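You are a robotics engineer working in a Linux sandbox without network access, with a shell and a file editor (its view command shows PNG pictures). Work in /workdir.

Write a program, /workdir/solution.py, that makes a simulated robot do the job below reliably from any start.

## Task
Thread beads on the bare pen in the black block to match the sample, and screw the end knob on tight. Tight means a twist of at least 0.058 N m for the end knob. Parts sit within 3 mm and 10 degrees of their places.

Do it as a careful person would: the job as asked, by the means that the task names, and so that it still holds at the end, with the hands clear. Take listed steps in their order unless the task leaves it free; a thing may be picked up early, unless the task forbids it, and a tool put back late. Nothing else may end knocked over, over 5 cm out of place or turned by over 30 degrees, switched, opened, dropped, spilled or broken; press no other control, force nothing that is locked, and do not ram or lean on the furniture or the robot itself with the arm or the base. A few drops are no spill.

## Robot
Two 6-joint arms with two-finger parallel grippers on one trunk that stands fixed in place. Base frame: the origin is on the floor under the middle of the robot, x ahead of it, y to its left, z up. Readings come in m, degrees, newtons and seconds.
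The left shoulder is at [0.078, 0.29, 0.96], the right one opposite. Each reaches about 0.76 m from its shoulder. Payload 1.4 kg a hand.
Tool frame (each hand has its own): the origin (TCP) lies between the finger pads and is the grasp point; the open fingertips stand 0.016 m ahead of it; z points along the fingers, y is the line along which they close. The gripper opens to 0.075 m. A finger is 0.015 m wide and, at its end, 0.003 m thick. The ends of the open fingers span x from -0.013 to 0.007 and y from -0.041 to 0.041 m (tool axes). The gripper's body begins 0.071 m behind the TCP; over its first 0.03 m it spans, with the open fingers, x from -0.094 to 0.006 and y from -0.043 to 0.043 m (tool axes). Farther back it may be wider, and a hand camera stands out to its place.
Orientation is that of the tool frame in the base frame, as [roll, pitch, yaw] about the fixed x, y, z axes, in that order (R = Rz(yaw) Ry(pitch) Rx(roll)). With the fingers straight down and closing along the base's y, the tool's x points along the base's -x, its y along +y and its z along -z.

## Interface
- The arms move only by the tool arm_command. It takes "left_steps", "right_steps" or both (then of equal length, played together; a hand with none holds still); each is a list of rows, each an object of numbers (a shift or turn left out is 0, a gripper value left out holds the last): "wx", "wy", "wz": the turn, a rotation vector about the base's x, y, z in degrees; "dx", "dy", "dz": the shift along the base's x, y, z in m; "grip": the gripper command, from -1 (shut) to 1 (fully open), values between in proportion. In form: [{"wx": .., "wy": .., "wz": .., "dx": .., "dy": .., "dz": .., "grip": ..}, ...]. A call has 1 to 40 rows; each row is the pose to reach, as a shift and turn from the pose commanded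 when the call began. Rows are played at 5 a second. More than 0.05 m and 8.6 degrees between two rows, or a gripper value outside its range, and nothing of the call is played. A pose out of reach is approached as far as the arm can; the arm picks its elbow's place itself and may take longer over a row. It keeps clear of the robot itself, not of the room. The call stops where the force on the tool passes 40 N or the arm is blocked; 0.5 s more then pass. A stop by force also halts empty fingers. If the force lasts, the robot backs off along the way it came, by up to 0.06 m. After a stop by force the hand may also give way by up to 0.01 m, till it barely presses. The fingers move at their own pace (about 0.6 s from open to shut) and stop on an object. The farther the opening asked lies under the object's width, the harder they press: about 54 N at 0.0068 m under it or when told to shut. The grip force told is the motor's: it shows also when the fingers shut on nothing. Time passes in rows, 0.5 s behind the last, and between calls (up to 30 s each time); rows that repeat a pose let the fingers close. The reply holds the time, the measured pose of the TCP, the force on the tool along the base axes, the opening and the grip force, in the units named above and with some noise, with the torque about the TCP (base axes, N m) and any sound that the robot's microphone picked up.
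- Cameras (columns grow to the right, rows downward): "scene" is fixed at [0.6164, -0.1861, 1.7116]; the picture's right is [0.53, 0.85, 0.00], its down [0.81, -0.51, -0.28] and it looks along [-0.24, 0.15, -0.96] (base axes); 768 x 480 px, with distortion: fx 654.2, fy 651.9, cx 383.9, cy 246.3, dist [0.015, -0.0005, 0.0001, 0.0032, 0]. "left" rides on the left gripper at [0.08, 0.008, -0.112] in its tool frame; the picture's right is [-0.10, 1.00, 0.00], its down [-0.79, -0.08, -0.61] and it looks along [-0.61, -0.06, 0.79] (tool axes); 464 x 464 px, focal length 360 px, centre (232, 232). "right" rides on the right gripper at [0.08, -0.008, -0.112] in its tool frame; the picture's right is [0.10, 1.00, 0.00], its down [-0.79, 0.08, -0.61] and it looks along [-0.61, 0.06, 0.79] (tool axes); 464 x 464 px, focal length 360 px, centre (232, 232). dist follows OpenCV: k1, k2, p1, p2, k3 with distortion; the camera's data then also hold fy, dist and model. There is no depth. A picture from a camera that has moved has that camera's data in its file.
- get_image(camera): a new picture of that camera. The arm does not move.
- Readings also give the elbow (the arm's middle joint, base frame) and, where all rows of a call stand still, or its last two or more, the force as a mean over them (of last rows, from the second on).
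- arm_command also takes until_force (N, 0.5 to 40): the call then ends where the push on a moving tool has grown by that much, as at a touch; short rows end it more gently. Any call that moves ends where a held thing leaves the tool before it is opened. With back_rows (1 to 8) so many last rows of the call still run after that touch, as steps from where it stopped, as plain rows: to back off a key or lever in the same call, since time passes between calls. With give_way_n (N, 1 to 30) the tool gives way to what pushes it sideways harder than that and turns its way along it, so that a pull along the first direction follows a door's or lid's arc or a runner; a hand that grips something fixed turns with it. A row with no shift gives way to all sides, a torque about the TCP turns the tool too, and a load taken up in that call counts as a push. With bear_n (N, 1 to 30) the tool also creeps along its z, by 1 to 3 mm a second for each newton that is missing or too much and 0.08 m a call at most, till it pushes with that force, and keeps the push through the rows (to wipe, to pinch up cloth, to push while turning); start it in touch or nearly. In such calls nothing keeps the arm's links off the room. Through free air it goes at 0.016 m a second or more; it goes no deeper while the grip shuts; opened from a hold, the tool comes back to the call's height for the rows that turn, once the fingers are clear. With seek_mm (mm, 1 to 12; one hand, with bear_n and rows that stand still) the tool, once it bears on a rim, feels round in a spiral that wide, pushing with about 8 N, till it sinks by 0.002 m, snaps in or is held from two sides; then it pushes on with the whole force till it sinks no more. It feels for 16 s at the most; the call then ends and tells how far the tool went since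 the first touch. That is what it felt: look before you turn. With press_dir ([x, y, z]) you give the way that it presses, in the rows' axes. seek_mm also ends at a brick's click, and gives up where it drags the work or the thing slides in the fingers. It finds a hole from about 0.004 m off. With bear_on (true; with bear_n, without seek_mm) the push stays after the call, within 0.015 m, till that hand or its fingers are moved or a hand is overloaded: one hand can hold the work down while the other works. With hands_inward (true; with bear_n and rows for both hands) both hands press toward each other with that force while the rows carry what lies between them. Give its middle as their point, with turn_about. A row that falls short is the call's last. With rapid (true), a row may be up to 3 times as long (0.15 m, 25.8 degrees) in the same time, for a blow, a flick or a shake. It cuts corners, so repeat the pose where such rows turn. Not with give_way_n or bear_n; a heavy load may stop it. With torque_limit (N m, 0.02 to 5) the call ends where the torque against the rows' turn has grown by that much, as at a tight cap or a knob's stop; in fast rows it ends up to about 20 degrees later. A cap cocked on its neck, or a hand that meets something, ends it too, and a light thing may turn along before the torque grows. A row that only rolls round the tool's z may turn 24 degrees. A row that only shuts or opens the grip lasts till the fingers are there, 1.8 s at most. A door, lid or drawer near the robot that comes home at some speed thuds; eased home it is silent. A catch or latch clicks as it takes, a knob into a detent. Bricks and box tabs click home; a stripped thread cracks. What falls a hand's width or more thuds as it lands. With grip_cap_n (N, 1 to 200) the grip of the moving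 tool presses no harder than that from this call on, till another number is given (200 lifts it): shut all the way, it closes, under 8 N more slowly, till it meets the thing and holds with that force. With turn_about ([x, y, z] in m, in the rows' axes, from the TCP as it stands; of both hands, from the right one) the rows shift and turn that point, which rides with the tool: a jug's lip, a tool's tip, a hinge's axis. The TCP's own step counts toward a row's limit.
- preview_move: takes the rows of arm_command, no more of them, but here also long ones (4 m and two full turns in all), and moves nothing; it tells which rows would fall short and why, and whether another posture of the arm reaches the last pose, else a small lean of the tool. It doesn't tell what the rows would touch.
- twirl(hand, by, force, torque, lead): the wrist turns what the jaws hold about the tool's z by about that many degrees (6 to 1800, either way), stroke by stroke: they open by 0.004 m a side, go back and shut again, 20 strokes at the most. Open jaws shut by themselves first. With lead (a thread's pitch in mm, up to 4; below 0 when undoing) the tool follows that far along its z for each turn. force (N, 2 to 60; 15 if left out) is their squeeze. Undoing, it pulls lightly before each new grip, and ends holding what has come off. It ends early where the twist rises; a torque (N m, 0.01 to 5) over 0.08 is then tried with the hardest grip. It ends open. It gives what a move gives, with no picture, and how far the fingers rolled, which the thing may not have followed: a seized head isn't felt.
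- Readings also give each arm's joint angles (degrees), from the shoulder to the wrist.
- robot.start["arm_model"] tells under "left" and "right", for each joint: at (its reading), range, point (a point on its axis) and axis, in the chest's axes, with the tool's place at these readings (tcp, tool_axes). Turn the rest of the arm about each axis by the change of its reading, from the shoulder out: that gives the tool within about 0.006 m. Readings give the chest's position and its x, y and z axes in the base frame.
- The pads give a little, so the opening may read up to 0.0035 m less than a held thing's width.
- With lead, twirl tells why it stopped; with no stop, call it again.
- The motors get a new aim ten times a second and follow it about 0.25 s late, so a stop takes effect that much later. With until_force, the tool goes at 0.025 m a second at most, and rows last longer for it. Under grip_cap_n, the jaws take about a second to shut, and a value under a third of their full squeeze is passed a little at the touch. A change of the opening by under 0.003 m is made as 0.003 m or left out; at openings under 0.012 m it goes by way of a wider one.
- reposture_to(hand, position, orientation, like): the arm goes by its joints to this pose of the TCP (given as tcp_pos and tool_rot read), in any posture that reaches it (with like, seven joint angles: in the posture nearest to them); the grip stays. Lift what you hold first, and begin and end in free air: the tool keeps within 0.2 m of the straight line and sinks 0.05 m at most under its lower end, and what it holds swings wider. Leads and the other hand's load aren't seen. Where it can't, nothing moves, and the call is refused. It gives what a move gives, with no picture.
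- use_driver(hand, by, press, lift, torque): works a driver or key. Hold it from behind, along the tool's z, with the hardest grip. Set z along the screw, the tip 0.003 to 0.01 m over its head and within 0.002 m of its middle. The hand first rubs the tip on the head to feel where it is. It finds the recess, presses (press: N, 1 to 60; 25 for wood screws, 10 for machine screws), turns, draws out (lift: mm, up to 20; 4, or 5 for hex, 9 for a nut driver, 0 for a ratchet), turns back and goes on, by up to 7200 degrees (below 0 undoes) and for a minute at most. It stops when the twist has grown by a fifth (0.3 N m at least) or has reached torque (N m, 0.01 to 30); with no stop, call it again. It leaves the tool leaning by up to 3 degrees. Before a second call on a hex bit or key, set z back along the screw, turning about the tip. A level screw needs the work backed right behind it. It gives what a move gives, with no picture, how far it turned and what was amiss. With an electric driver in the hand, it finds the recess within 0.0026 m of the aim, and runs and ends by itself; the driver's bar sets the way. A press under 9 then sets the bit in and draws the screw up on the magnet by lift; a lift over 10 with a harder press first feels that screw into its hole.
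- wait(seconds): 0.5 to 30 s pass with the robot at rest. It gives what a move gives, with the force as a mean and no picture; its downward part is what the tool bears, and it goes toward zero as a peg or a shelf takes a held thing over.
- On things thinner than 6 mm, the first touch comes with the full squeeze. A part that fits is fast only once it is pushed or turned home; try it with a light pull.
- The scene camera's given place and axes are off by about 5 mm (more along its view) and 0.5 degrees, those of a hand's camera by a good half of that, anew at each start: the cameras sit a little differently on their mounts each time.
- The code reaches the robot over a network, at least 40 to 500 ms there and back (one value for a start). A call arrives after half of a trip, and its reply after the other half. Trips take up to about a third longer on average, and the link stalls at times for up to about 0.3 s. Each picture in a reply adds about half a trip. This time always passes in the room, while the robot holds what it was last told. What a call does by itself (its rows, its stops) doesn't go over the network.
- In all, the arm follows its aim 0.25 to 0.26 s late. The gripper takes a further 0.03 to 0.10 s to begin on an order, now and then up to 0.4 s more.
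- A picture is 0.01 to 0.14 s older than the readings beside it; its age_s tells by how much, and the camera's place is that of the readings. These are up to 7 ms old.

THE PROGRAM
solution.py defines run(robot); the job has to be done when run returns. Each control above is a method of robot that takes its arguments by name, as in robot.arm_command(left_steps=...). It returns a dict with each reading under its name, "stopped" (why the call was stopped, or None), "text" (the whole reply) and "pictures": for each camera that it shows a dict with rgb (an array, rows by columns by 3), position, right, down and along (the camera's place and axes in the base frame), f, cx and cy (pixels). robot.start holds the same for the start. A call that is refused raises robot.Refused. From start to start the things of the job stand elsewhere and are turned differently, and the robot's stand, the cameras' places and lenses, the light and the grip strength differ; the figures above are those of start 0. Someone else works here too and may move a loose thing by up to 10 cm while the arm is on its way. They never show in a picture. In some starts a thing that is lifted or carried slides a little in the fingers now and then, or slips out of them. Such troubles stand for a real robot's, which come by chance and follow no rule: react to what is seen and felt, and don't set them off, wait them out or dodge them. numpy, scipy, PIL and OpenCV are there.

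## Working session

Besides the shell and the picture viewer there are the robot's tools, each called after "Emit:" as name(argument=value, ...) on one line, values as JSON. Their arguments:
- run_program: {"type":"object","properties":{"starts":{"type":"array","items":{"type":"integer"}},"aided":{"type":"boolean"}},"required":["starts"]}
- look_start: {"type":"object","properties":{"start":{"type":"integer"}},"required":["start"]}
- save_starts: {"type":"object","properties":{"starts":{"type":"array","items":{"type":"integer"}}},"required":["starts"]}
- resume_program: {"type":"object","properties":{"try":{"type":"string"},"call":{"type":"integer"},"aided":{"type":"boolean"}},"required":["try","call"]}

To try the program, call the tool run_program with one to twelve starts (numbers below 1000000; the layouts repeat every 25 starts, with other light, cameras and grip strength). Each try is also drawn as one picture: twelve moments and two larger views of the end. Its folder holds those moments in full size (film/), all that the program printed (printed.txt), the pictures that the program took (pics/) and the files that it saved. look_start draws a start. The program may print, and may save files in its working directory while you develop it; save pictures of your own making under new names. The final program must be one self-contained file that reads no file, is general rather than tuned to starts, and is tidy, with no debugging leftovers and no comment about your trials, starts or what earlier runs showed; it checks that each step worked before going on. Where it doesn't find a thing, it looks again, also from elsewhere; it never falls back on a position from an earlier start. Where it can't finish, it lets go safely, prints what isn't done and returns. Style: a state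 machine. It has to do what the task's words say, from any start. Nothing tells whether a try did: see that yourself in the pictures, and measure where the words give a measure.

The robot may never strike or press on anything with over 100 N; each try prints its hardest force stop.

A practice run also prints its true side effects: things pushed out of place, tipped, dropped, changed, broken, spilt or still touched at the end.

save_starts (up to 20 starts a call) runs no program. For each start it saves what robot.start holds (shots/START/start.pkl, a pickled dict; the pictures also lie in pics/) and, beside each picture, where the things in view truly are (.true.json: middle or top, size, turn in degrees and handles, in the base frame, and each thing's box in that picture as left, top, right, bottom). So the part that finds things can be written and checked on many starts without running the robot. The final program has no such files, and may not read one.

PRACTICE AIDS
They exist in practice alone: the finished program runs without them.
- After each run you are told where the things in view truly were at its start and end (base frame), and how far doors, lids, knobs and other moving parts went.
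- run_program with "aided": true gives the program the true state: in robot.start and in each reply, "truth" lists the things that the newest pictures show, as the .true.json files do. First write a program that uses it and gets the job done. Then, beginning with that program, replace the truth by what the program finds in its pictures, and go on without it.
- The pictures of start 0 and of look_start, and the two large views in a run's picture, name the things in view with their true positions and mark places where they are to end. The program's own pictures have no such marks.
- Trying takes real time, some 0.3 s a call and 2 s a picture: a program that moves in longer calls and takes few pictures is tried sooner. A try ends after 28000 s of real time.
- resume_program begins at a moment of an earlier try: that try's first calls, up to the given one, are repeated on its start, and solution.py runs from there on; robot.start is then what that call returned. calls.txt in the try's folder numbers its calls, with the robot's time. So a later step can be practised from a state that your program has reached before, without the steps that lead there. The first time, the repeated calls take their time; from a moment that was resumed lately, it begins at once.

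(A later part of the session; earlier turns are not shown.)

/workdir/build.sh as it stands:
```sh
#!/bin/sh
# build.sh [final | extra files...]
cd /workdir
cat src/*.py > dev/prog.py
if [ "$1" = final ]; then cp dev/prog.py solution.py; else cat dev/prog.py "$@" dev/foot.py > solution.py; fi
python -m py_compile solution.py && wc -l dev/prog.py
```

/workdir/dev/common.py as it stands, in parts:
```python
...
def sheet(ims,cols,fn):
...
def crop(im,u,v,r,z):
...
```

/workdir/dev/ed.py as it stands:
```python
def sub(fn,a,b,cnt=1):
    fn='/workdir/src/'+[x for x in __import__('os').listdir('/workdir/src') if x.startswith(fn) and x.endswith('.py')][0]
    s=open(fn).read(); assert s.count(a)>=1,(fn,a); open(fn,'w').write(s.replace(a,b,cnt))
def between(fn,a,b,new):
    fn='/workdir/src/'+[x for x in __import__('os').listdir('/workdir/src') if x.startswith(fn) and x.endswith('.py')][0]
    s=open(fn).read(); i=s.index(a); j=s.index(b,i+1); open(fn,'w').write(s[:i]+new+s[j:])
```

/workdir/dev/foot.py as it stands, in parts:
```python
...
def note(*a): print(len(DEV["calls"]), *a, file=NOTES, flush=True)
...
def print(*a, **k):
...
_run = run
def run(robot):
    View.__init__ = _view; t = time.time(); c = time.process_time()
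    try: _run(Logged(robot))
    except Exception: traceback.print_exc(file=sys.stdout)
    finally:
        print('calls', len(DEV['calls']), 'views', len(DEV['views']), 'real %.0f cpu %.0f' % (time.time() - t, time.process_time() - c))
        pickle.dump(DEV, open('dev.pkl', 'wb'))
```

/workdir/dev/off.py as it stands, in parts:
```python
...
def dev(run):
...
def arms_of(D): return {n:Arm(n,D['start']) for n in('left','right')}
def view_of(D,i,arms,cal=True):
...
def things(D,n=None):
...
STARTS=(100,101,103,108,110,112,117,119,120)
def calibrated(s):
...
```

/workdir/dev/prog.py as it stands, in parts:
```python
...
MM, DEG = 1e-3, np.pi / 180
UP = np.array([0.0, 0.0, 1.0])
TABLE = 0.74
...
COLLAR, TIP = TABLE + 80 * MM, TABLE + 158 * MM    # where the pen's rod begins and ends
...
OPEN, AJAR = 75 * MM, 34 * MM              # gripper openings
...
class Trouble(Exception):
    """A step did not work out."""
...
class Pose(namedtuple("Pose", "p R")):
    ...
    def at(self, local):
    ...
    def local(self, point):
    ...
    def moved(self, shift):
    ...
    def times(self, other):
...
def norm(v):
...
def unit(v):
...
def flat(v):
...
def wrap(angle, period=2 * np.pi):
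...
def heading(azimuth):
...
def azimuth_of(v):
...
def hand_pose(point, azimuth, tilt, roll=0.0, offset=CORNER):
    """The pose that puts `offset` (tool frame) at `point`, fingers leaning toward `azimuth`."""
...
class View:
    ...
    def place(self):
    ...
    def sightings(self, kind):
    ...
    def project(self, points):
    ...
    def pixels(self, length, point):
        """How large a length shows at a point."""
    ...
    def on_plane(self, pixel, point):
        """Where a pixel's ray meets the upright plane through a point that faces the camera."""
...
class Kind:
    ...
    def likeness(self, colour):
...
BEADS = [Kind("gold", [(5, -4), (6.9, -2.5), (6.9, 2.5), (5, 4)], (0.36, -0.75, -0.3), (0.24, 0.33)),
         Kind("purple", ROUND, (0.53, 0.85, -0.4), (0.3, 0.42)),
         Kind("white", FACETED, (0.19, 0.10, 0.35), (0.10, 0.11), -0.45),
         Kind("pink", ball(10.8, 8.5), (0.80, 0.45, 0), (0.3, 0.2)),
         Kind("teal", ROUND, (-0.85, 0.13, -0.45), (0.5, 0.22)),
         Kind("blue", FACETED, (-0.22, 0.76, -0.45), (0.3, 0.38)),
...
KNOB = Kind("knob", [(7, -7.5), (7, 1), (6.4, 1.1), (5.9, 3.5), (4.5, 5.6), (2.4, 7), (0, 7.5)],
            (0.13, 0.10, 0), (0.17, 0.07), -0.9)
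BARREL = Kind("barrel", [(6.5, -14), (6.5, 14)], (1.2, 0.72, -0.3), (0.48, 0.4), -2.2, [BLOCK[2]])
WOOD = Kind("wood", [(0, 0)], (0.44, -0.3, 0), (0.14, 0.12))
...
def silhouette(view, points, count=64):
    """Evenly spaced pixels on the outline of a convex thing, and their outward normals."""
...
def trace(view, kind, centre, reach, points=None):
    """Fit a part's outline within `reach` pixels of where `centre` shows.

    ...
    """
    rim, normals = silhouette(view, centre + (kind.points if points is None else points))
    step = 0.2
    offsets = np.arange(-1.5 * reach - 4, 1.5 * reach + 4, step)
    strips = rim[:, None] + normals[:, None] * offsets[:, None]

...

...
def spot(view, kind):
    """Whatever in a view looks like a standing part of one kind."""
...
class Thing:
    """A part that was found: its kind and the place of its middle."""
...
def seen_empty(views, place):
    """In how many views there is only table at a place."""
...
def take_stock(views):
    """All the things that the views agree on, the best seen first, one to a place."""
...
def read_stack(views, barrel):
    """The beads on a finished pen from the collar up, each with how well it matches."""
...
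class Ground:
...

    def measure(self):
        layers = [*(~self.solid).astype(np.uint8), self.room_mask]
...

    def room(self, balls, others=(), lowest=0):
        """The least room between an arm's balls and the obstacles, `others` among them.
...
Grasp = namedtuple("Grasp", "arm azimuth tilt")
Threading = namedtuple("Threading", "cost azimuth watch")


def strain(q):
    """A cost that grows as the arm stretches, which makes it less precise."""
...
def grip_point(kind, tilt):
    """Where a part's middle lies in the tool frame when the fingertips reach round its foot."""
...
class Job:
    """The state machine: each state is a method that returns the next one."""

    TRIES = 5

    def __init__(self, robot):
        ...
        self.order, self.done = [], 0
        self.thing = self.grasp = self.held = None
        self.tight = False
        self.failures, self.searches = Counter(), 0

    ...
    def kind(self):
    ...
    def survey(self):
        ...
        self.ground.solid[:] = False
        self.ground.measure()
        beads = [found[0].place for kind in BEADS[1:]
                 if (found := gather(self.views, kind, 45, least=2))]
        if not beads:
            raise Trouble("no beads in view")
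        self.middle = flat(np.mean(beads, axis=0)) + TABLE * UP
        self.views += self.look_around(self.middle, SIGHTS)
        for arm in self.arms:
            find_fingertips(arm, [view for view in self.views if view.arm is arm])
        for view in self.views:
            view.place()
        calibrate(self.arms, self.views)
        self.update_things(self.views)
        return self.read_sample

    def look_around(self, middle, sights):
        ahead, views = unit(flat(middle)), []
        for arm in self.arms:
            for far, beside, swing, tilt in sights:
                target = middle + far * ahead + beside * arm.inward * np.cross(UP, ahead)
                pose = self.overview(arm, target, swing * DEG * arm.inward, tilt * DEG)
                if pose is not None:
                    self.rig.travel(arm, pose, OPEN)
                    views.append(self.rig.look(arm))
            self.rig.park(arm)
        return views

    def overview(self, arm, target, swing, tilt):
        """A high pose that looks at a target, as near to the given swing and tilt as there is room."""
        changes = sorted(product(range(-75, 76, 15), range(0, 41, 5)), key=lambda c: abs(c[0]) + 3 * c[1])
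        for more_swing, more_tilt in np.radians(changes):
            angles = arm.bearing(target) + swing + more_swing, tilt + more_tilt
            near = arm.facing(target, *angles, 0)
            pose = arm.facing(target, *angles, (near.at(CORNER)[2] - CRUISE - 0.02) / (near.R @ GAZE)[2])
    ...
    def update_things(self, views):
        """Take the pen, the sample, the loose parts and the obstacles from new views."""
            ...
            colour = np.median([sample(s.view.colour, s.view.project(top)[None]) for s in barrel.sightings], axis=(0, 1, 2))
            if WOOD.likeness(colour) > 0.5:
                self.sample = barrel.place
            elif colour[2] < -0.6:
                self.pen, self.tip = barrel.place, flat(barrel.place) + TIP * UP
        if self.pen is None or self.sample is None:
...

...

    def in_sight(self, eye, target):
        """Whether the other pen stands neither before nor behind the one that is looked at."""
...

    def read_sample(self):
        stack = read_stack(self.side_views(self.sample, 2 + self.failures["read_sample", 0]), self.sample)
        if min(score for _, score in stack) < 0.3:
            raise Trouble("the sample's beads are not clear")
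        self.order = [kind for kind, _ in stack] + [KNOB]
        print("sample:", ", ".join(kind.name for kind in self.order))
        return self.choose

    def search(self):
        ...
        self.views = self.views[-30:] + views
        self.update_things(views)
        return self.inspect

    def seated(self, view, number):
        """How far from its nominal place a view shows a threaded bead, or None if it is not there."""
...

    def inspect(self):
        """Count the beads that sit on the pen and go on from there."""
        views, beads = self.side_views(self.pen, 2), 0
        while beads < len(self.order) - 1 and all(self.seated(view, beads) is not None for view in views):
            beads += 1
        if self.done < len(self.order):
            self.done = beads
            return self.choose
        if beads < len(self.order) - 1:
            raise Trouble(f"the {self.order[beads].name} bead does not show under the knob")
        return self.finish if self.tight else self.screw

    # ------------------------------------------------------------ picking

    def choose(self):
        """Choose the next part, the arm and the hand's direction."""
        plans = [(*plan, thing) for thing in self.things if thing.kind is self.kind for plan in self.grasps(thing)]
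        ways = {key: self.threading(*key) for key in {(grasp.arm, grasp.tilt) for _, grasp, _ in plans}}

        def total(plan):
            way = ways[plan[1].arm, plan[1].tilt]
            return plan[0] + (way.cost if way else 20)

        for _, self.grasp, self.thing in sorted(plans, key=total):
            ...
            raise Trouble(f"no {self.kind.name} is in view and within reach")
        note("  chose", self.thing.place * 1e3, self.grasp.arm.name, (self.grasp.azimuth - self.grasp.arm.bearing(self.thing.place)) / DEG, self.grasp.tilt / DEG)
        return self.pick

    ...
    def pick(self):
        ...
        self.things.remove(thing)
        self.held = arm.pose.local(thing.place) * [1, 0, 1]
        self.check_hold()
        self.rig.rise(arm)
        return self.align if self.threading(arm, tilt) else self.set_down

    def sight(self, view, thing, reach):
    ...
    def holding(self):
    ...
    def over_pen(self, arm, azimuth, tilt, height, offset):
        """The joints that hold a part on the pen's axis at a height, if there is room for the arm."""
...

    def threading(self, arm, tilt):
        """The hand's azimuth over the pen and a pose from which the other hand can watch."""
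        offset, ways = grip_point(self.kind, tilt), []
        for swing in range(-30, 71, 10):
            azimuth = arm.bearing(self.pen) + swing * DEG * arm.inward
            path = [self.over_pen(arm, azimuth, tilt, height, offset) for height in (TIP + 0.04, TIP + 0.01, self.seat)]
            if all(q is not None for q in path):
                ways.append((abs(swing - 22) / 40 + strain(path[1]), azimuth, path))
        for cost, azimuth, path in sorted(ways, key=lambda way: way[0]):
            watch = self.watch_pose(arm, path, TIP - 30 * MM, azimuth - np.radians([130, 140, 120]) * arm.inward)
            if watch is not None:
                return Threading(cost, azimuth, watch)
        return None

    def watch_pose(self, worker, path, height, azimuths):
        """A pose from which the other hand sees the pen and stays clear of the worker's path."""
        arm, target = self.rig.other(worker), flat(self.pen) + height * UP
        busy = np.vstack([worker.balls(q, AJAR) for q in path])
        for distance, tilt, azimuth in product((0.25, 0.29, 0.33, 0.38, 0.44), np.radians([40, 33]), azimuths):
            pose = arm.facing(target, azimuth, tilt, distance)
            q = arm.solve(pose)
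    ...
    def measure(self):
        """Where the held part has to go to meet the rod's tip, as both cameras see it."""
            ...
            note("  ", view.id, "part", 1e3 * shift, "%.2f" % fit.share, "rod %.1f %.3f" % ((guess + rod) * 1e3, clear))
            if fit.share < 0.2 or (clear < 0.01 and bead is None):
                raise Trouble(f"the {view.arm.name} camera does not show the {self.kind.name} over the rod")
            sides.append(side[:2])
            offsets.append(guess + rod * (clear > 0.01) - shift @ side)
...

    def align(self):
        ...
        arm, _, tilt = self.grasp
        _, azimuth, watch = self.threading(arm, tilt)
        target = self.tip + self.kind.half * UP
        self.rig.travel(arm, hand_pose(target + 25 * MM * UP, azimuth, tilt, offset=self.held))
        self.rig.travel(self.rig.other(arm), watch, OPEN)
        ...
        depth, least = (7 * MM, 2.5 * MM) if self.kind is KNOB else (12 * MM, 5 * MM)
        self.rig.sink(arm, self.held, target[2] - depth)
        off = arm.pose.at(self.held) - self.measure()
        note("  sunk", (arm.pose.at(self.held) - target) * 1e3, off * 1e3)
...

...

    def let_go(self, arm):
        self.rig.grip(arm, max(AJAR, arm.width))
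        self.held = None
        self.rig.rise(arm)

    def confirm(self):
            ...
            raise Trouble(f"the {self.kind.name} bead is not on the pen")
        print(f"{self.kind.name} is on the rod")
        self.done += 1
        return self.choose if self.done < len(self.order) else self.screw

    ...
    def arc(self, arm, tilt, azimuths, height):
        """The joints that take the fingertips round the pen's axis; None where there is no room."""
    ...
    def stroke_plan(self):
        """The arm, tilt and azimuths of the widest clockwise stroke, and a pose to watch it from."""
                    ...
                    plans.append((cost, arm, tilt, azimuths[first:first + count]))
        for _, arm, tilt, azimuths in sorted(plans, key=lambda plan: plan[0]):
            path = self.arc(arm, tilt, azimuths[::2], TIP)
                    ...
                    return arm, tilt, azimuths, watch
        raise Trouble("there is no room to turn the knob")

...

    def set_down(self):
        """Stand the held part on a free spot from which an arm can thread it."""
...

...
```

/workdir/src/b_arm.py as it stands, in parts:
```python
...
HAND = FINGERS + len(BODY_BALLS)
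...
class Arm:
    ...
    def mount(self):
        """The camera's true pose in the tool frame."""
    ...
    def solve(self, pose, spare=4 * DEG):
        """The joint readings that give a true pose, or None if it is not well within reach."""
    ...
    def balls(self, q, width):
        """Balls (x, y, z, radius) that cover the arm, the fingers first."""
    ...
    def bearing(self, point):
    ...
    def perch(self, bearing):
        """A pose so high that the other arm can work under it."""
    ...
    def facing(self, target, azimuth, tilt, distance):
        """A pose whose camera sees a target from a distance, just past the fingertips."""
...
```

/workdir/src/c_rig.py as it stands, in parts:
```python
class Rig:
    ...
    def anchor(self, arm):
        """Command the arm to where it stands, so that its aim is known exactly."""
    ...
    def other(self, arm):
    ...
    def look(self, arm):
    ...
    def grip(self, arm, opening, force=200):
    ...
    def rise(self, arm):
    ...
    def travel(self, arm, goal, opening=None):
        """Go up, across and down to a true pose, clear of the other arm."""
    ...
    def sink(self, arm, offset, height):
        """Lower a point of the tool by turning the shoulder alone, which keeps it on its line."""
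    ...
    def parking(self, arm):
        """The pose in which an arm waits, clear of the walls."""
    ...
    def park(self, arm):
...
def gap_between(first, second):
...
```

```bash
cd /workdir; python - <<'EOF'
import sys; sys.path.insert(0,'dev')
from off import *
D=dev('028_start106'); A=arms_of(D)
for t in D['start']['truth']: print(t['name'],t['centre'],t.get('size'))
a=A['left']
for b in (-10,0,20):
    q=a.solve(a.perch(b*DEG)); print(q/DEG if q is not None else None)
print(a.balls(q,OPEN)[HAND-9:])
EOF
cat dev/w1.py dev/w5.py dev/common.py
```

```text
gold spacer bead [0.436, 0.107, 0.744] [0.014, 0.014, 0.008]
purple round bead [0.338, 0.128, 0.747] [0.017, 0.017, 0.014]
white faceted bead [0.359, 0.07, 0.745] [0.018, 0.018, 0.01]
pink melon bead [0.411, -0.137, 0.748] [0.022, 0.022, 0.017]
teal round bead [0.314, -0.113, 0.747] [0.017, 0.017, 0.014]
gold spacer bead [0.544, -0.015, 0.744] [0.014, 0.014, 0.008]
end knob [0.353, -0.007, 0.748] [0.014, 0.014, 0.015]
bare pen [0.511, 0.06, 0.822] [0.013, 0.013, 0.152]
pin board [0.479, 0.19, 0.747] [0.04, 0.2, 0.015]
pen block [0.511, 0.06, 0.764] [0.07, 0.07, 0.048]
pin board [0.479, -0.07, 0.747] [0.04, 0.2, 0.015]
blue faceted bead [0.505, -0.07, 0.755] [0.018, 0.018, 0.01]
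sample stand [0.525, 0.276, 0.823] [0.07, 0.07, 0.167]
yellow round bead [0.557, 0.19, 0.757] [0.017, 0.017, 0.014]
sliding lid [0.466, 0.462, 0.749] [0.188, 0.126, 0.019]
[-9.99 -1.21 48.51 61.77 90.01  0.  ]
[ 0.01 -1.21 48.51 61.77 90.01  0.  ]
[20.01 -1.21 48.51 61.77 90.01  0.  ]
[[0.34 0.23 1.36 0.03]
 [0.33 0.17 1.36 0.03]
 [0.36 0.22 1.41 0.03]
 [0.34 0.17 1.41 0.03]
 [0.3  0.21 1.4  0.04]
 [0.26 0.23 1.41 0.04]
 [0.28 0.22 1.34 0.01]
 [0.28 0.22 1.31 0.01]
 [0.27 0.22 1.27 0.02]
 [0.25 0.23 1.34 0.04]
 [0.21 0.25 1.43 0.04]
 [0.18 0.25 1.4  0.04]
 [0.16 0.26 1.36 0.04]
 [0.14 0.27 1.33 0.04]
 [0.12 0.28 1.29 0.04]
 [0.1  0.29 1.26 0.04]
 [0.07 0.29 1.22 0.04]
 [0.08 0.29 1.17 0.04]
 [0.08 0.29 1.12 0.04]
 [0.08 0.29 1.07 0.04]
 [0.08 0.29 1.01 0.04]
 [0.08 0.29 0.96 0.04]]
from off import *
import sys
D=dev(sys.argv[1]); A=arms_of(D); ims=[]
def fix(D,A):
    for n,(fn,k,r) in enumerate(D['calls']):
        if fn=='reposture_to' and D['calls'][n+1][0]=='get_image' and n<30: pass
for i in map(int,sys.argv[2:]):
    V=view_of(D,i,A); v=D['views'][i]
    own=v['width']<0.03 or 'pick' in v['tag'][-2:]
    if own: c=V.project(V.tool.at(CORNER)); R=45
    else:
        o=[j for j in range(i) if D['views'][j]['arm']!=v['arm']][-1]; O=view_of(D,o,A); V=view_of(D,i,A); c=V.project(O.tool.at(CORNER)); R=30
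    x,y=np.int32(c); im=cv2.copyMakeBorder(V.rgb,99,99,99,99,0)[99+y-R:99+y+R,99+x-R:99+x+R][::-1,::-1]
    im=cv2.resize(im,(330,330),interpolation=cv2.INTER_CUBIC); cv2.putText(im,str(i),(5,20),0,.7,(255,255,0),2); ims.append(im)
while len(ims)%4: ims.append(0*ims[0])
cv2.imwrite('a.png',np.vstack([np.hstack(ims[i:i+4]) for i in range(0,len(ims),4)])[...,::-1])
from off import *
import sys
ims=[]
K={k.name[:2]:k for k in PARTS}
def overlay(V,kind,c,R,reach=8,label=''):
    fit=trace(V,kind,c,reach); c2=V.on_plane(fit.pixel,c)
    x,y=np.int32(fit.pixel); Z=330/(2*R)
    im=cv2.resize(cv2.copyMakeBorder(V.rgb,99,99,99,99,0)[99+y-R:99+y+R,99+x-R:99+x+R],(330,330),interpolation=cv2.INTER_CUBIC); im=np.uint8(255*(im/255.)**.7)
    rim,_=silhouette(V,c2+kind.points,40)
    for p in rim: cv2.circle(im,tuple(np.int32((p-[x-R,y-R]+.5)*Z)),1,(255,0,0),-1)
    im=im[::-1,::-1].copy(); cv2.putText(im,'%s %.2f'%(label,fit.share),(5,20),0,.6,(255,255,0),2); print(label,(c2-c)*1e3)
    return im
def save(ims):
    while len(ims)%4: ims.append(0*ims[0])
    cv2.imwrite('a.png',np.vstack([np.hstack(ims[i:i+4]) for i in range(0,len(ims),4)])[...,::-1])
if __name__=='__main__':
  for arg in sys.argv[1:]:
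    if ':' not in arg: D=dev(arg); A=arms_of(D); continue
    k,i=arg.split(':'); i=int(i); kind=K[k]; v=D['views'][i]
    own=v['width']<0.05
    O=view_of(D,i if own else i-1,A); tilt=np.arccos(-O.tool.R[2,2]); c=O.tool.at(grip_point(kind,tilt)); V=view_of(D,i,A)
    ims.append(overlay(V,kind,c,30 if own else 18,10 if own else 6,arg))
  save(ims)
import json,pickle,numpy as np,cv2
from PIL import Image
def load(s): return pickle.load(open(f'/workdir/shots/{s}/start.pkl','rb'))
def truth(s,c): return json.load(open(f'/workdir/shots/{s}/pics/000_{c}.true.json'))['things']
def alltruth(s):
    t={}
    for c in ['scene','left','right']:
        for th in truth(s,c): t[(th['name'],tuple(th['centre']))]=th
    return list(t.values())
def proj(p,X):
    X=np.atleast_2d(X)-p['position']
    x=X@p['right']/(X@p['along']); y=X@p['down']/(X@p['along'])
    if 'dist' in p:
        k1,k2,p1,p2,k3=p['dist']; r2=x*x+y*y; g=1+k1*r2+k2*r2**2+k3*r2**3
        x,y=x*g+2*p1*x*y+p2*(r2+2*x*x), y*g+p1*(r2+2*y*y)+2*p2*x*y
    return np.c_[p['f']*x+p['cx'],p.get('fy',p['f'])*y+p['cy']]
def sheet(ims,cols,fn):
    h=max(i.shape[0] for i in ims); w=max(i.shape[1] for i in ims)
    rows=(len(ims)+cols-1)//cols
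    S=np.zeros((rows*h,cols*w,3),np.uint8)
    for k,i in enumerate(ims): S[k//cols*h:k//cols*h+i.shape[0],k%cols*w:k%cols*w+i.shape[1]]=i
    Image.fromarray(S).save(fn)
def crop(im,u,v,r,z):
    M=np.array([[z,0,z*(r-u)],[0,z,z*(r-v)]],float)
    return cv2.warpAffine(im,M,(int(2*r*z),int(2*r*z)),flags=cv2.INTER_CUBIC)
def log(run):
    import glob
    return pickle.load(open(glob.glob(f'/workdir/runs/{run}*/log.pkl')[0],'rb'))
def pics(L,cam=None):
    return [(i,c,p) for i,e in enumerate(L) if i>0 for c,p in e[3].get('pictures',{}).items() if cam is None or c in cam]
def lab(im,t):
    im=im.copy(); cv2.putText(im,str(t),(2,14),0,.5,(255,255,0)); return im
```

```bash
cd /workdir/dev; cat > w7.py <<'EOF'
from off import *
ims=[]
for run in ('028_start106','028_start102','028_start108'):
    D=dev(run); A=arms_of(D)
    T={t['name']:np.array(t['centre']) for t in things(D)}
    for i,v in enumerate(D['views']):
        if 'side_views' in v['tag']:
            V=view_of(D,i,A); which='sample stand' if 'read_sample' in v['tag'] else 'pen block'
            c=flat(T[which])+BARREL.levels[0]*UP
            S=sorted(V.sightings(BARREL),key=lambda s:norm(s.pixel-V.project(c)))
            print(run,i,which,'d %.2f'%norm(c-V.camera.p),[((V.on_plane(s.pixel,c)-c)*1e3,round(s.share,2)) for s in S[:2]])
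            if len(ims)<12 and S:
                im=V.rgb.copy(); rim,_=silhouette(V,V.on_plane(S[0].pixel,c)+BARREL.points,24)
                for p in rim: cv2.circle(im,tuple(np.int32(p+.5)),1,(0,255,255),-1)
                x,y=np.int32(S[0].pixel); ims.append(crop(im,x,y+45,110,1.2)[::-1,::-1])
sheet(ims,6,'a.png')
EOF
python w7.py
```

```text
028_start106 26 sample stand d 0.26 [(array([  0.59,   8.3 , -21.16]), np.float64(0.45))]
028_start106 27 sample stand d 0.25 [(array([-6.61, 15.4 , -7.65]), np.float64(0.45))]
028_start106 54 sample stand d 0.26 [(array([  0.55,   7.65, -21.48]), np.float64(0.45))]
028_start106 55 sample stand d 0.25 [(array([-6.82, 15.9 , -7.7 ]), np.float64(0.45))]
028_start106 56 sample stand d 0.26 [(array([ -0.97,  -1.62, -12.53]), np.float64(0.52)), (array([ -71.77, -120.1 ,   33.48]), np.float64(0.77))]
028_start106 83 sample stand d 0.26 [(array([  0.85,  11.26, -22.02]), np.float64(0.45))]
028_start106 84 sample stand d 0.25 [(array([-7.05, 16.45, -7.66]), np.float64(0.45))]
028_start106 85 sample stand d 0.26 [(array([ -0.84,  -1.39, -12.56]), np.float64(0.53)), (array([ -71.74, -118.68,   34.24]), np.float64(0.77))]
028_start106 86 sample stand d 0.24 [(array([-16.78,  13.24, -11.97]), np.float64(0.42))]
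028_start106 122 pen block d 0.25 [(array([  0.84,   1.55, -20.77]), np.float64(0.69))]
028_start106 123 pen block d 0.25 [(array([  0.18,  10.  , -19.18]), np.float64(0.47))]
028_start106 135 pen block d 0.25 [(array([  0.87,   1.61, -20.96]), np.float64(0.69))]
028_start106 136 pen block d 0.25 [(array([  0.16,  10.08, -18.87]), np.float64(0.47))]
028_start106 148 pen block d 0.25 [(array([  0.85,   1.57, -21.01]), np.float64(0.7))]
028_start106 149 pen block d 0.25 [(array([  0.19,  10.24, -19.52]), np.float64(0.59))]
028_start106 161 pen block d 0.25 [(array([  1.05,   1.97, -21.04]), np.float64(0.69))]
028_start106 162 pen block d 0.25 [(array([  0.03,  10.08, -18.93]), np.float64(0.62))]
028_start102 26 sample stand d 0.24 [(array([ 0.13,  0.59, -8.69]), np.float64(0.72))]
028_start102 27 sample stand d 0.24 [(array([-0.54,  1.7 ,  0.07]), np.float64(0.44))]
028_start102 54 sample stand d 0.25 [(array([ 0.14,  0.63, -0.96]), np.float64(0.69))]
028_start102 55 sample stand d 0.25 [(array([-0.55,  1.79, -0.39]), np.float64(0.44))]
028_start102 56 sample stand d 0.24 [(array([-0.55, -0.62, -0.9 ]), np.float64(0.44))]
028_start102 99 pen block d 0.24 [(array([-0.53,  0.82, -8.55]), np.float64(0.7)), (array([-37.56,  58.2 ,  64.28]), np.float64(0.45))]
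028_start102 100 pen block d 0.25 [(array([ 0.05, -0.95, -9.12]), np.float64(0.61)), (array([ -7.37, 145.67,  44.84]), np.float64(0.45))]
028_start102 111 pen block d 0.24 [(array([-0.65,  0.99, -8.68]), np.float64(0.7)), (array([-37.39,  57.35,  65.3 ]), np.float64(0.44))]
028_start102 112 pen block d 0.24 [(array([ 0.06, -1.08, -9.04]), np.float64(0.59)), (array([ -7.46, 144.44,  45.  ]), np.float64(0.45))]
028_start102 123 pen block d 0.24 [(array([-0.58,  0.9 , -9.04]), np.float64(0.7)), (array([-37.51,  58.36,  67.05]), np.float64(0.45))]
028_start102 124 pen block d 0.24 [(array([ 0.07, -1.42, -9.13]), np.float64(0.66)), (array([ -7.53, 144.2 ,  44.92]), np.float64(0.45))]
028_start102 135 pen block d 0.25 [(array([-0.4 ,  0.59, -8.03]), np.float64(0.7)), (array([-37.8 ,  56.57,  66.93]), np.float64(0.45))]
028_start102 136 pen block d 0.25 [(array([ 0.09, -1.09, -8.8 ]), np.float64(0.64)), (array([-10.86, 138.5 ,  46.7 ]), np.float64(0.44))]
028_start102 157 pen block d 0.24 [(array([-0.15,  0.23, -7.76]), np.float64(0.75)), (array([-37.41,  58.16,  64.72]), np.float64(0.45))]
028_start102 158 pen block d 0.24 [(array([ 0.07, -1.31, -7.86]), np.float64(0.64)), (array([ -8.06, 143.9 ,  48.18]), np.float64(0.47))]
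028_start108 26 sample stand d 0.24 [(array([  4.34,  -5.55, -10.02]), np.float64(0.67))]
028_start108 27 sample stand d 0.24 [(array([-2.39, -5.86, -5.4 ]), np.float64(0.45))]
028_start108 62 pen block d 0.24 [(array([ 0.19, -3.32, -5.11]), np.float64(0.72)), (array([-0.79, 13.48, 79.07]), np.float64(0.55))]
028_start108 63 pen block d 0.24 [(array([ 2.38, -3.6 , -6.3 ]), np.float64(0.59)), (array([ 27.27, -41.23,  76.59]), np.float64(0.47))]
028_start108 73 pen block d 0.24 [(array([ 0.19, -3.32, -5.27]), np.float64(0.7)), (array([-0.78, 13.58, 79.45]), np.float64(0.47))]
028_start108 74 pen block d 0.24 [(array([ 2.85, -4.24, -7.14]), np.float64(0.59)), (array([ 28.37, -42.25,  76.29]), np.float64(0.52))]
028_start108 85 pen block d 0.24 [(array([ 0.19, -3.23, -5.49]), np.float64(0.72)), (array([-0.78, 13.33, 79.39]), np.float64(0.48))]
028_start108 86 pen block d 0.24 [(array([ 2.62, -3.86, -6.49]), np.float64(0.56)), (array([ 28.64, -42.28,  76.96]), np.float64(0.39))]
028_start108 97 pen block d 0.24 [(array([ 0.17, -3.1 , -5.25]), np.float64(0.73)), (array([-0.75, 14.1 , 79.58]), np.float64(0.47))]
028_start108 98 pen block d 0.24 [(array([ 2.68, -4.01, -6.65]), np.float64(0.53)), (array([ 28.09, -41.98,  77.16]), np.float64(0.48))]
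```

View /workdir/dev/a.png

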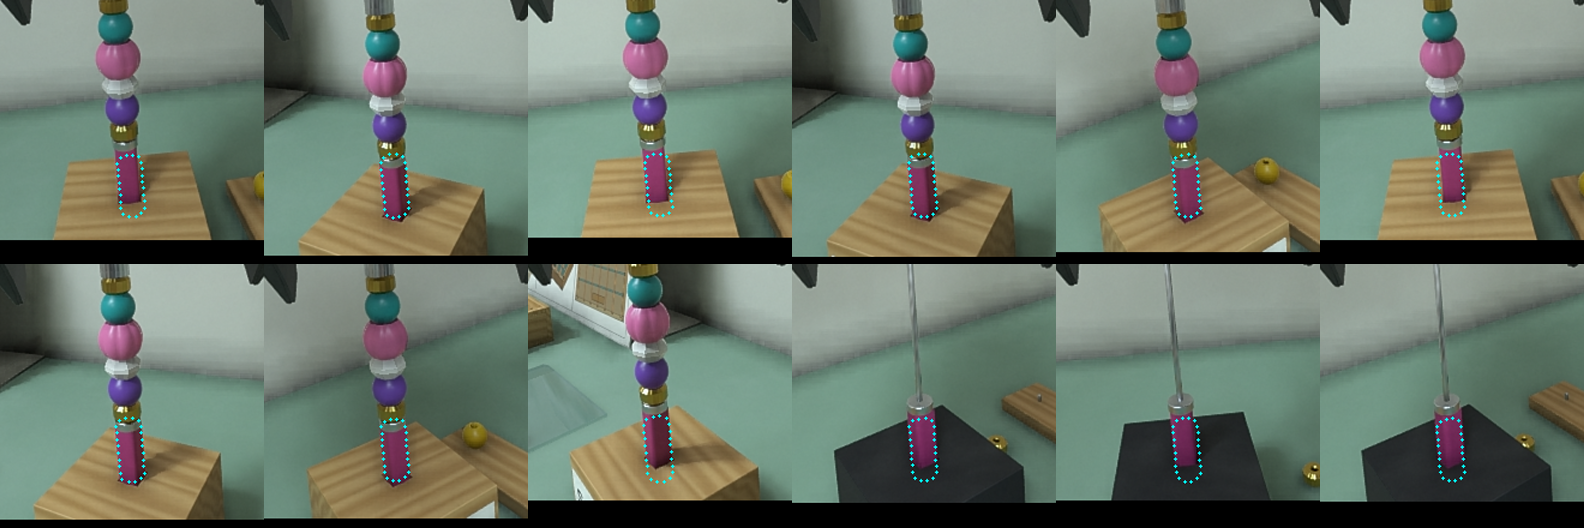

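```bash
cd /workdir/dev; cat > w8.py <<'EOF'
from off import *
for s in STARTS:
    D,A,V=calibrated(s); T=things(D); st=take_stock(V)
    # similarity from beads
    P=[];Q=[]
    for t in st:
        if t.kind in BEADS:
            c=[np.array(x['centre']) for x in T if x['name'].startswith(t.kind.name)]
            if c:
                c=min(c,key=lambda c:norm(c-t.place)); P.append(t.place[0]+1j*t.place[1]); Q.append(c[0]+1j*c[1])
    P=np.array(P);Q=np.array(Q); k=np.linalg.lstsq(np.c_[Q,np.ones(len(Q))],P,rcond=None)[0]
    out='%d scale %.3f '%(s,abs(k[0]))
    for nm in('pen block','sample stand'):
        c=[x['centre'] for x in T if x['name']==nm]
        if not c: continue
        c=(c[0][0]+1j*c[0][1])*k[0]+k[1]; c=np.array([c.real,c.imag,BARREL.levels[0]])
        B=sorted([t for t in st if t.kind is BARREL],key=lambda t:norm(t.place-c))
        out+=' %s %s n=%d'%(nm[:3],((B[0].place-c)*1e3)[:2].round(1),len(B[0].sightings))
    print(out,len([t for t in st if t.kind is BARREL]))
EOF
python w8.py; python - <<'EOF'
from ed import *
sub('d','''    step = 0.2
    offsets = np.arange(-1.5''','''    if kind is BARREL:                  # beads may hide its top
        shows = normals @ unit(view.project(centre + MM * UP) - view.project(centre)) < 0.5
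        rim, normals = rim[shows], normals[shows]
    step = 0.2
    offsets = np.arange(-1.5''')
EOF
cd ..; ./build.sh; cd dev; python w8.py; python w7.py | cut -c1-100 | awk 'NR%2==0' | head -24
```

```text
100 scale 1.002  pen [-0.8  0.1] n=12 sam [ 0.1 -0.9] n=11 2
101 scale 1.000  pen [-0.6  0.5] n=11 sam [-2.  -2.2] n=12 2
103 scale 0.863  pen [  2.9 -21.6] n=18 sam [-8.6  8.5] n=15 2
108 scale 1.000  pen [0.3 0.6] n=12 sam [1.1 0.4] n=11 2
110 scale 0.980  pen [  5.1 -18.9] n=13 sam [ 31.1 -17.2] n=11 2
112 scale 0.883  pen [ 1.4 21.6] n=16 sam [28.6 54.8] n=12 2
117 scale 1.119  pen [-39.4  -9.2] n=13 sam [-73.1 -14.9] n=16 2
119 scale 0.999  pen [ 0.1 -0.3] n=12 sam [0.7 0.3] n=13 2
120 scale 1.001  pen [-1.  -0.3] n=16 sam [ 0.4 -0.8] n=10 2
1364 dev/prog.py
100 scale 1.002  pen [0.2 0.2] n=14 sam [ 0.8 -0.5] n=11 2
101 scale 1.000  pen [ 0.2 -0. ] n=15 sam [ 0.7 -0.1] n=14 2
103 scale 0.863  pen [  4.5 -21.3] n=21 sam [-8.5  9. ] n=15 2
108 scale 1.000  pen [ 0.5 -0.1] n=18 sam [1.7 0.3] n=11 2
110 scale 0.980  pen [  6.2 -18.7] n=15 sam [ 31.5 -16.7] n=11 2
112 scale 0.883  pen [ 2. 21.] n=20 sam [30.2 54. ] n=12 2
117 scale 1.119  pen [-38.7  -9. ] n=18 sam [-72.2 -14.4] n=16 2
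119 scale 0.999  pen [ 0.4 -0.1] n=18 sam [0.8 0.6] n=14 2
120 scale 1.001  pen [0.2 0.1] n=19 sam [ 0.6 -0.6] n=11 2
028_start106 27 sample stand d 0.25 [(array([-6.61, 15.4 , -7.65]), np.float64(0.55))]
028_start106 55 sample stand d 0.25 [(array([-6.82, 15.9 , -7.7 ]), np.float64(0.55))]
028_start106 83 sample stand d 0.26 [(array([  0.84,  11.23, -11.73]), np.float64(0.55))]
028_start106 85 sample stand d 0.26 [(array([ -0.84,  -1.39, -12.56]), np.float64(0.64)), (array([ -
028_start106 122 pen block d 0.25 [(array([  0.81,   1.48, -10.15]), np.float64(0.87))]
028_start106 135 pen block d 0.25 [(array([ 0.9 ,  1.67, -9.87]), np.float64(0.89))]
028_start106 148 pen block d 0.25 [(array([  0.83,   1.52, -10.27]), np.float64(0.89))]
028_start106 161 pen block d 0.25 [(array([  1.  ,   1.89, -10.46]), np.float64(0.89))]
028_start102 26 sample stand d 0.24 [(array([ 0.13,  0.6 , -0.42]), np.float64(0.83))]
028_start102 54 sample stand d 0.25 [(array([ 0.14,  0.63, -0.96]), np.float64(0.83))]
028_start102 56 sample stand d 0.24 [(array([-0.55, -0.62, -0.9 ]), np.float64(0.53))]
028_start102 100 pen block d 0.25 [(array([ 0.05, -0.96,  0.88]), np.float64(0.74)), (array([ -7.37,
028_start102 112 pen block d 0.24 [(array([ 0.06, -1.11,  0.79]), np.float64(0.68)), (array([ -7.47,
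028_start102 124 pen block d 0.24 [(array([ 0.08, -1.44,  0.86]), np.float64(0.74)), (array([ -7.53,
028_start102 136 pen block d 0.25 [(array([ 0.07, -0.95,  0.97]), np.float64(0.75)), (array([-10.86,
028_start102 158 pen block d 0.24 [(array([ 0.07, -1.29,  0.55]), np.float64(0.72)), (array([ -8.06,
028_start108 27 sample stand d 0.24 [(array([-2.36, -5.78,  3.51]), np.float64(0.55))]
028_start108 63 pen block d 0.24 [(array([ 2.39, -3.61,  4.29]), np.float64(0.78)), (array([ 27.27, 
028_start108 74 pen block d 0.24 [(array([ 2.8 , -4.18,  7.23]), np.float64(0.78)), (array([ 28.37, 
028_start108 86 pen block d 0.24 [(array([ 2.58, -3.81,  6.53]), np.float64(0.51)), (array([ 28.64, 
028_start108 98 pen block d 0.24 [(array([ 2.68, -4.  ,  6.92]), np.float64(0.72)), (array([ 28.09, 
```

```bash
cd /workdir/dev; cat > e2.py <<'EOF'
from ed import *
sub('g','''Threading = namedtuple("Threading", "cost azimuth watch")
''','''Post = namedtuple("Post", "cost azimuth pose balls")            # a place to watch a pen from
Threading = namedtuple("Threading", "cost azimuth watch")
''')
sub('g','''        self.thing = self.grasp = self.held = None
''','''        self.posts, self.tried, self.shifts = {}, [], {}
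        self.thing = self.grasp = self.held = None
        self.in_doubt = False           # whether the next part may be on the rod already
''')
sub('g','''            if WOOD.likeness(colour) > 0.5:
                self.sample = barrel.place
            elif colour[2] < -0.6:
                self.pen, self.tip''','''            if WOOD.likeness(colour) > 0.5:
                self.sample = barrel.place
            elif colour[2] < -0.6 and (self.pen is None or norm(barrel.place - self.pen) > 4 * MM):
                self.pen, self.tip''')
between('g','''        self.ground.measure()

    def side_views''','    def in_sight','''        self.ground.measure()
        self.posts = {arm: self.find_posts(arm, self.pen, TIP - 30 * MM) for arm in self.arms}

    def find_posts(self, arm, place, height):
        """The poses from which an arm's camera sees a pen from the side, the best first."""
        target, posts = flat(place) + height * UP, []
        for distance, swing in product((0.25, 0.29, 0.33, 0.38, 0.44), np.radians(range(-100, 101, 5))):
            azimuth = arm.bearing(place) + swing
            for tilt in np.radians([40, 33]):
                pose = arm.facing(target, azimuth, tilt, distance)
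                q = arm.solve(pose)
                if q is not None and self.in_sight(pose.times(arm.mount()).p, target):
                    balls = arm.balls(q, OPEN)
                    if self.ground.room(balls, self.rig.towers) > 0.015 and arm.distance(pose.p) > 0.17:
                        posts.append(Post(12 * (distance - 0.25) + 0.1 * abs(swing) + strain(q), azimuth, pose, balls))
                        break
        return sorted(posts, key=lambda post: post.cost)

    def side_views(self, place, count):
        """Close views of a pen from different sides."""
        views, azimuths = [], []
        for arm in sorted(self.arms, key=lambda each: each.distance(place)):
            self.rig.park(self.rig.other(arm))
            for post in self.find_posts(arm, place, COLLAR + 30 * MM) if len(views) < count else []:
                if len(views) < count and all(abs(wrap(post.azimuth - azimuth)) > 27 * DEG for azimuth in azimuths):
                    self.rig.travel(arm, post.pose, OPEN)
                    views.append(self.rig.look(arm))
                    azimuths.append(post.azimuth)
        if not views:
            raise Trouble("no pose gives a side view")
        return views

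''')
between('g','    def read_sample(self):','        if min(score','''    def read_sample(self):
        views = self.side_views(self.sample, 2 + self.failures["read_sample", 0])
        for view in views:
            barrel = trace(view, BARREL, self.sample, view.pixels(7 * MM, self.sample))
            view.camera = view.camera.moved(self.sample - view.on_plane(barrel.pixel, self.sample))
        stack = read_stack(views, self.sample)
        note("  stack", [(k.name, round(s, 2)) for k, s in stack])
''')
sub('g','''        self.update_things(views)
        return self.inspect
''','''        self.update_things(views)
        return self.inspect if self.in_doubt else self.choose if self.order else self.read_sample
''')
between('g','    def inspect(self):','    # ------------------------------------------------------------ picking','''    def inspect(self):
        """See whether the part that left the fingers got onto the pen."""
        loose = sum(thing.kind is self.kind for thing in self.things)
        self.in_doubt = False
        if loose >= self.order[self.done:].count(self.kind):
            return self.choose
        if self.kind is KNOB or all(self.seated(view, self.done) is not None for view in self.side_views(self.pen, 2)):
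            return self.advance
        return self.choose

    def verify(self):
        """Look at the finished pen."""
        views = self.side_views(self.pen, 2)
        for number, kind in enumerate(self.order):
            if all(self.seated(view, number) is None for view in views):
                print(f"the {kind.name} does not show in its place")
                self.tight = False
        return self.finish

''')
sub('g','''            way = ways[plan[1].arm, plan[1].tilt]
            return plan[0] + (way.cost if way else 20)
''','''            cost, (arm, azimuth, tilt), _ = plan
            repeats = sum(each.arm is arm and abs(each.azimuth - azimuth) < 25 * DEG for each in self.tried)
            return cost + repeats + (ways[arm, tilt].cost if ways[arm, tilt] else 20)
''')
sub('g','''        note("  chose",''','''        self.tried.append(self.grasp)
        note("  chose",''')
sub('g','''        self.held = arm.pose.local(thing.place) * [1, 0, 1]
''','''        self.held, self.shifts = arm.pose.local(thing.place) * [1, 0, 1], {}
''')
between('g','    def threading(self, arm, tilt):','    def measure(self):','''    def threading(self, arm, tilt):
        """The hand's azimuth over the pen and a pose from which the other hand can watch."""
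        offset, ways = grip_point(self.kind, tilt), []
        wanted = (135 + 5 * (self.failures["align", self.done] % 3)) * DEG
        for swing in range(-30, 71, 10):
            azimuth = arm.bearing(self.pen) + swing * DEG * arm.inward
            path = [self.over_pen(arm, azimuth, tilt, height, offset) for height in (TIP + 0.04, TIP + 0.01, self.seat)]
            if all(q is not None for q in path):
                busy = np.vstack([arm.balls(q, AJAR) for q in path])
                for post in self.posts[self.rig.other(arm)]:
                    error = abs(abs(wrap(azimuth - post.azimuth)) - wanted)
                    if error < 18 * DEG:
                        cost = abs(swing - 22) / 40 + strain(path[1]) + post.cost + (error / (9 * DEG)) ** 2
                        ways.append((cost, azimuth, post, busy))
        for cost, azimuth, post, busy in sorted(ways, key=lambda way: way[0]):
            if gap_between(post.balls, busy) > 0.03:
                return Threading(cost, azimuth, post.pose)
        return None

''')
sub('g','''            if fit.share < 0.2 or (clear < 0.01 and bead is None):
                raise Trouble(f"the {view.arm.name} camera does not show the {self.kind.name} over the rod")
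''','''            if fit.share > 0.2:
                self.shifts[view.arm] = shift
            shift = self.shifts.get(view.arm)
            if shift is None or (clear < 0.01 and bead is None):
                raise Trouble(f"the {view.arm.name} camera does not show the {self.kind.name} over the rod")
''')
sub('g','''        _, azimuth, watch = self.threading(arm, tilt)
        target = self.tip + self.kind.half * UP
''','''        way = self.threading(arm, tilt)
        if way is None:
            raise Trouble("there is no room over the pen")
        _, azimuth, watch = way
        note("  thread", (azimuth - arm.bearing(self.pen)) / DEG, wrap(azimuth - azimuth_of(watch.R[:, 2])) / DEG, way.cost)
        target, self.shifts = self.tip + self.kind.half * UP, {}
        self.rig.park(self.rig.other(arm))
''')
sub('g','''        self.rig.sink(arm, self.held, target[2] - depth)
''','''        self.in_doubt = True
        self.rig.sink(arm, self.held, target[2] - depth)
''')
sub('g','''        print(f"{self.kind.name} is on the rod")
        self.done += 1
''','''        return self.advance

    def advance(self):
        print(f"the {self.kind.name} is on the rod")
        self.done, self.tried, self.in_doubt = self.done + 1, [], False
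''')
between('g','''        for _, arm, tilt, azimuths in sorted(plans''','        raise Trouble("there is no room to turn','''        posts = {arm: self.find_posts(self.rig.other(arm), self.pen, COLLAR) for arm in self.arms}
        for _, arm, tilt, azimuths in sorted(plans, key=lambda plan: plan[0]):
            path = self.arc(arm, tilt, azimuths[::2], TIP)
            if all(q is not None for q in path):
                busy = np.vstack([arm.balls(q, AJAR) for q in path])
                for post in posts[arm]:
                    if gap_between(post.balls, busy) > 0.03:
                        return arm, tilt, azimuths, post.pose
''')
sub('g','''                self.rig.rise(arm)
                return self.inspect
''','''                self.rig.rise(arm)
                return self.verify
''')
between('g','    def set_down(self):','def run(robot)','''    def free_spots(self):
        """Places on the bare table, those within the easiest reach of both arms first."""
        places = [flat(self.pen) + TABLE * UP - distance * heading(azimuth_of(self.pen) + swing)
                  for distance, swing in product(np.arange(0.11, 0.3, 0.03), np.radians(range(-90, 91, 15)))]
        for place in sorted(places, key=lambda each: max(abs(arm.distance(each) - 0.4) for arm in self.arms)):
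            if (all(norm(place - thing.place) > 0.05 for thing in self.things)
                    and all(seen_empty(self.views, place + 0.025 * heading(a)) for a in range(6))):
                yield place

    def set_down(self):
        """Stand the held part on a free spot."""
        arm, _, tilt = self.grasp
        others = [np.r_[other.place, other.kind.radius] for other in self.things] + self.rig.towers
        for place in self.free_spots():
            place = place + self.kind.half * UP
            pose = hand_pose(place, arm.bearing(place), tilt, offset=self.held)
            q = arm.solve(pose)
            if q is not None and self.ground.room(arm.balls(q, AJAR), others) > 0.01:
                self.rig.park(self.rig.other(arm))
                self.rig.travel(arm, pose.moved(8 * MM * UP))
                self.rig.sink(arm, self.held, place[2] - 2 * MM)
                self.things.append(Thing(self.kind, flat(arm.pose.at(self.held)) + place[2] * UP))
                self.let_go(arm)
                return self.search if self.failures["align", self.done] else self.choose
        raise Trouble("there is no free spot on the table")

    def holder(self):
        """The arm that carries a part, if one does."""
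        return self.grasp.arm if self.held is not None and self.holding() else None

    def recover(self):
        """Get the hands clear, then try again or look at how things stand."""
        holder = self.holder()
        for arm in self.arms:
            if arm is not holder:
                self.rig.grip(arm, max(AJAR, arm.width))
            self.rig.rise(arm)
            self.rig.anchor(arm)
        if holder:
            return self.set_down if self.failures["align", self.done] % 3 == 0 else self.align
        self.held = None
        if self.order and self.done == len(self.order):
            return self.screw
        return self.search if self.posts else self.survey

    def finish(self):
        """Put down what is still held, clear the hands and tell how far the job got."""
        for arm in self.arms:
            try:
                if arm is self.holder():
                    self.rig.rise(arm)
                    self.set_down()
                self.let_go(arm)
                self.rig.park(arm)
            except (Trouble, self.rig.robot.Refused) as trouble:
                print(f"finish: {trouble}")
        left = [kind.name for kind in self.order[self.done:]] if self.order else ["threading"]
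        print("done: the beads match the sample and the knob is tight" if self.tight
              else "not done: " + ", ".join(left + ["tightening"]))


''')
sub('g','''    def let_go(self, arm):
        self.rig.grip(arm, max(AJAR, arm.width))
        self.held = None
''','''    def let_go(self, arm):
        self.rig.grip(arm, max(AJAR, arm.width))
        if self.grasp and arm is self.grasp.arm:
            self.held = None
''')
sub('g','''    TRIES = 5''','''    TRIES = 7''')
EOF
python e2.py; cd ..; ./build.sh; cat > dev/w9.py <<'EOF'
from off import *
class R:
    Refused=Exception
for s in STARTS:
    D,A,V=calibrated(s); R.start=D['start']; j=Job(R); j.rig.arms[:]=[A['left'],A['right']]; j.views=V
    t=time.time(); j.update_things(V); j.order=[BEADS[i] for i in (0,1,2,3,4,0)]+[KNOB]; out='%d %.1fs'%(s,time.time()-t); t=time.time()
    for a in j.arms:
        w=j.threading(a,40*DEG)
        out+=' | %s d %.2f '%(a.name,a.distance(j.pen))+('none' if w is None else 'cost %.1f swing %.0f apart %.0f dist %.2f'%(w.cost,(w.azimuth-a.bearing(j.pen))/DEG*a.inward,wrap(w.azimuth-azimuth_of(w.watch.R[:,2]))/DEG,norm(w.watch.times(j.rig.other(a).mount()).p-j.tip+.03*UP)))
        out+=' park z %.2f b %.0f'%(j.rig.parking(a).p[2],a.bearing(j.rig.parking(a).p)/DEG)
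    try: a,ti,az,w=j.stroke_plan(); out+=' | stroke %s %.0f %.0f'%(a.name,ti/DEG,np.ptp(az)/DEG)
    except Trouble as e: out+=str(e)
    print(out,'%.1fs'%(time.time()-t),len(list(j.free_spots())),[len(j.find_posts(a,j.sample,COLLAR+.03)) for a in j.arms])
EOF
cd dev; python w9.py
```

```text
1409 dev/prog.py
100 5.1s | left d 0.54 cost 0.7 swing 20 apart -132 dist 0.28 park z 1.31 b 10 | right d 0.55 cost 0.8 swing 30 apart 137 dist 0.29 park z 1.31 b 0 | stroke left 40 70 0.5s 24 [119, 67]
101 4.7s | left d 0.56 cost 0.7 swing 20 apart -137 dist 0.28 park z 1.31 b 10 | right d 0.52 cost 0.7 swing 20 apart 132 dist 0.29 park z 1.31 b -10 | stroke right 40 70 0.4s 30 [102, 20]
103 4.5s | left d 0.50 cost 1.2 swing 40 apart -133 dist 0.29 park z 1.31 b 10 | right d 0.63 none park z 1.31 b 10 | stroke left 40 70 0.4s 30 [111, 16]
108 4.2s | left d 0.70 none park z 1.31 b 10 | right d 0.38 cost 2.5 swing 60 apart 134 dist 0.38 park z 1.31 b -10 | stroke right 40 70 0.3s 32 [0, 52]
110 4.3s | left d 0.58 cost 3.1 swing 30 apart -127 dist 0.28 park z 1.31 b 10 | right d 0.59 cost 2.3 swing 30 apart 132 dist 0.29 park z 1.31 b 0 | stroke left 40 70 0.4s 34 [109, 15]
112 4.1s | left d 0.70 none park z 1.31 b 10 | right d 0.38 cost 2.1 swing 60 apart 134 dist 0.33 park z 1.31 b -10 | stroke right 40 70 0.4s 33 [2, 61]
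117 4.3s | left d 0.56 cost 1.7 swing 40 apart -136 dist 0.29 park z 1.31 b 10 | right d 0.62 cost 5.6 swing 10 apart 126 dist 0.29 park z 1.31 b 0 | stroke left 40 70 0.4s 34 [73, 0]
119 5.0s | left d 0.43 cost 0.9 swing 10 apart -135 dist 0.28 park z 1.31 b 10 | right d 0.50 cost 0.6 swing 20 apart 135 dist 0.28 park z 1.31 b 0 | stroke left 40 70 0.5s 40 [119, 23]
120 4.5s | left d 0.47 cost 0.7 swing 20 apart -133 dist 0.29 park z 1.31 b 10 | right d 0.54 cost 0.7 swing 20 apart 133 dist 0.29 park z 1.31 b 0 | stroke left 40 70 0.5s 30 [108, 50]
```

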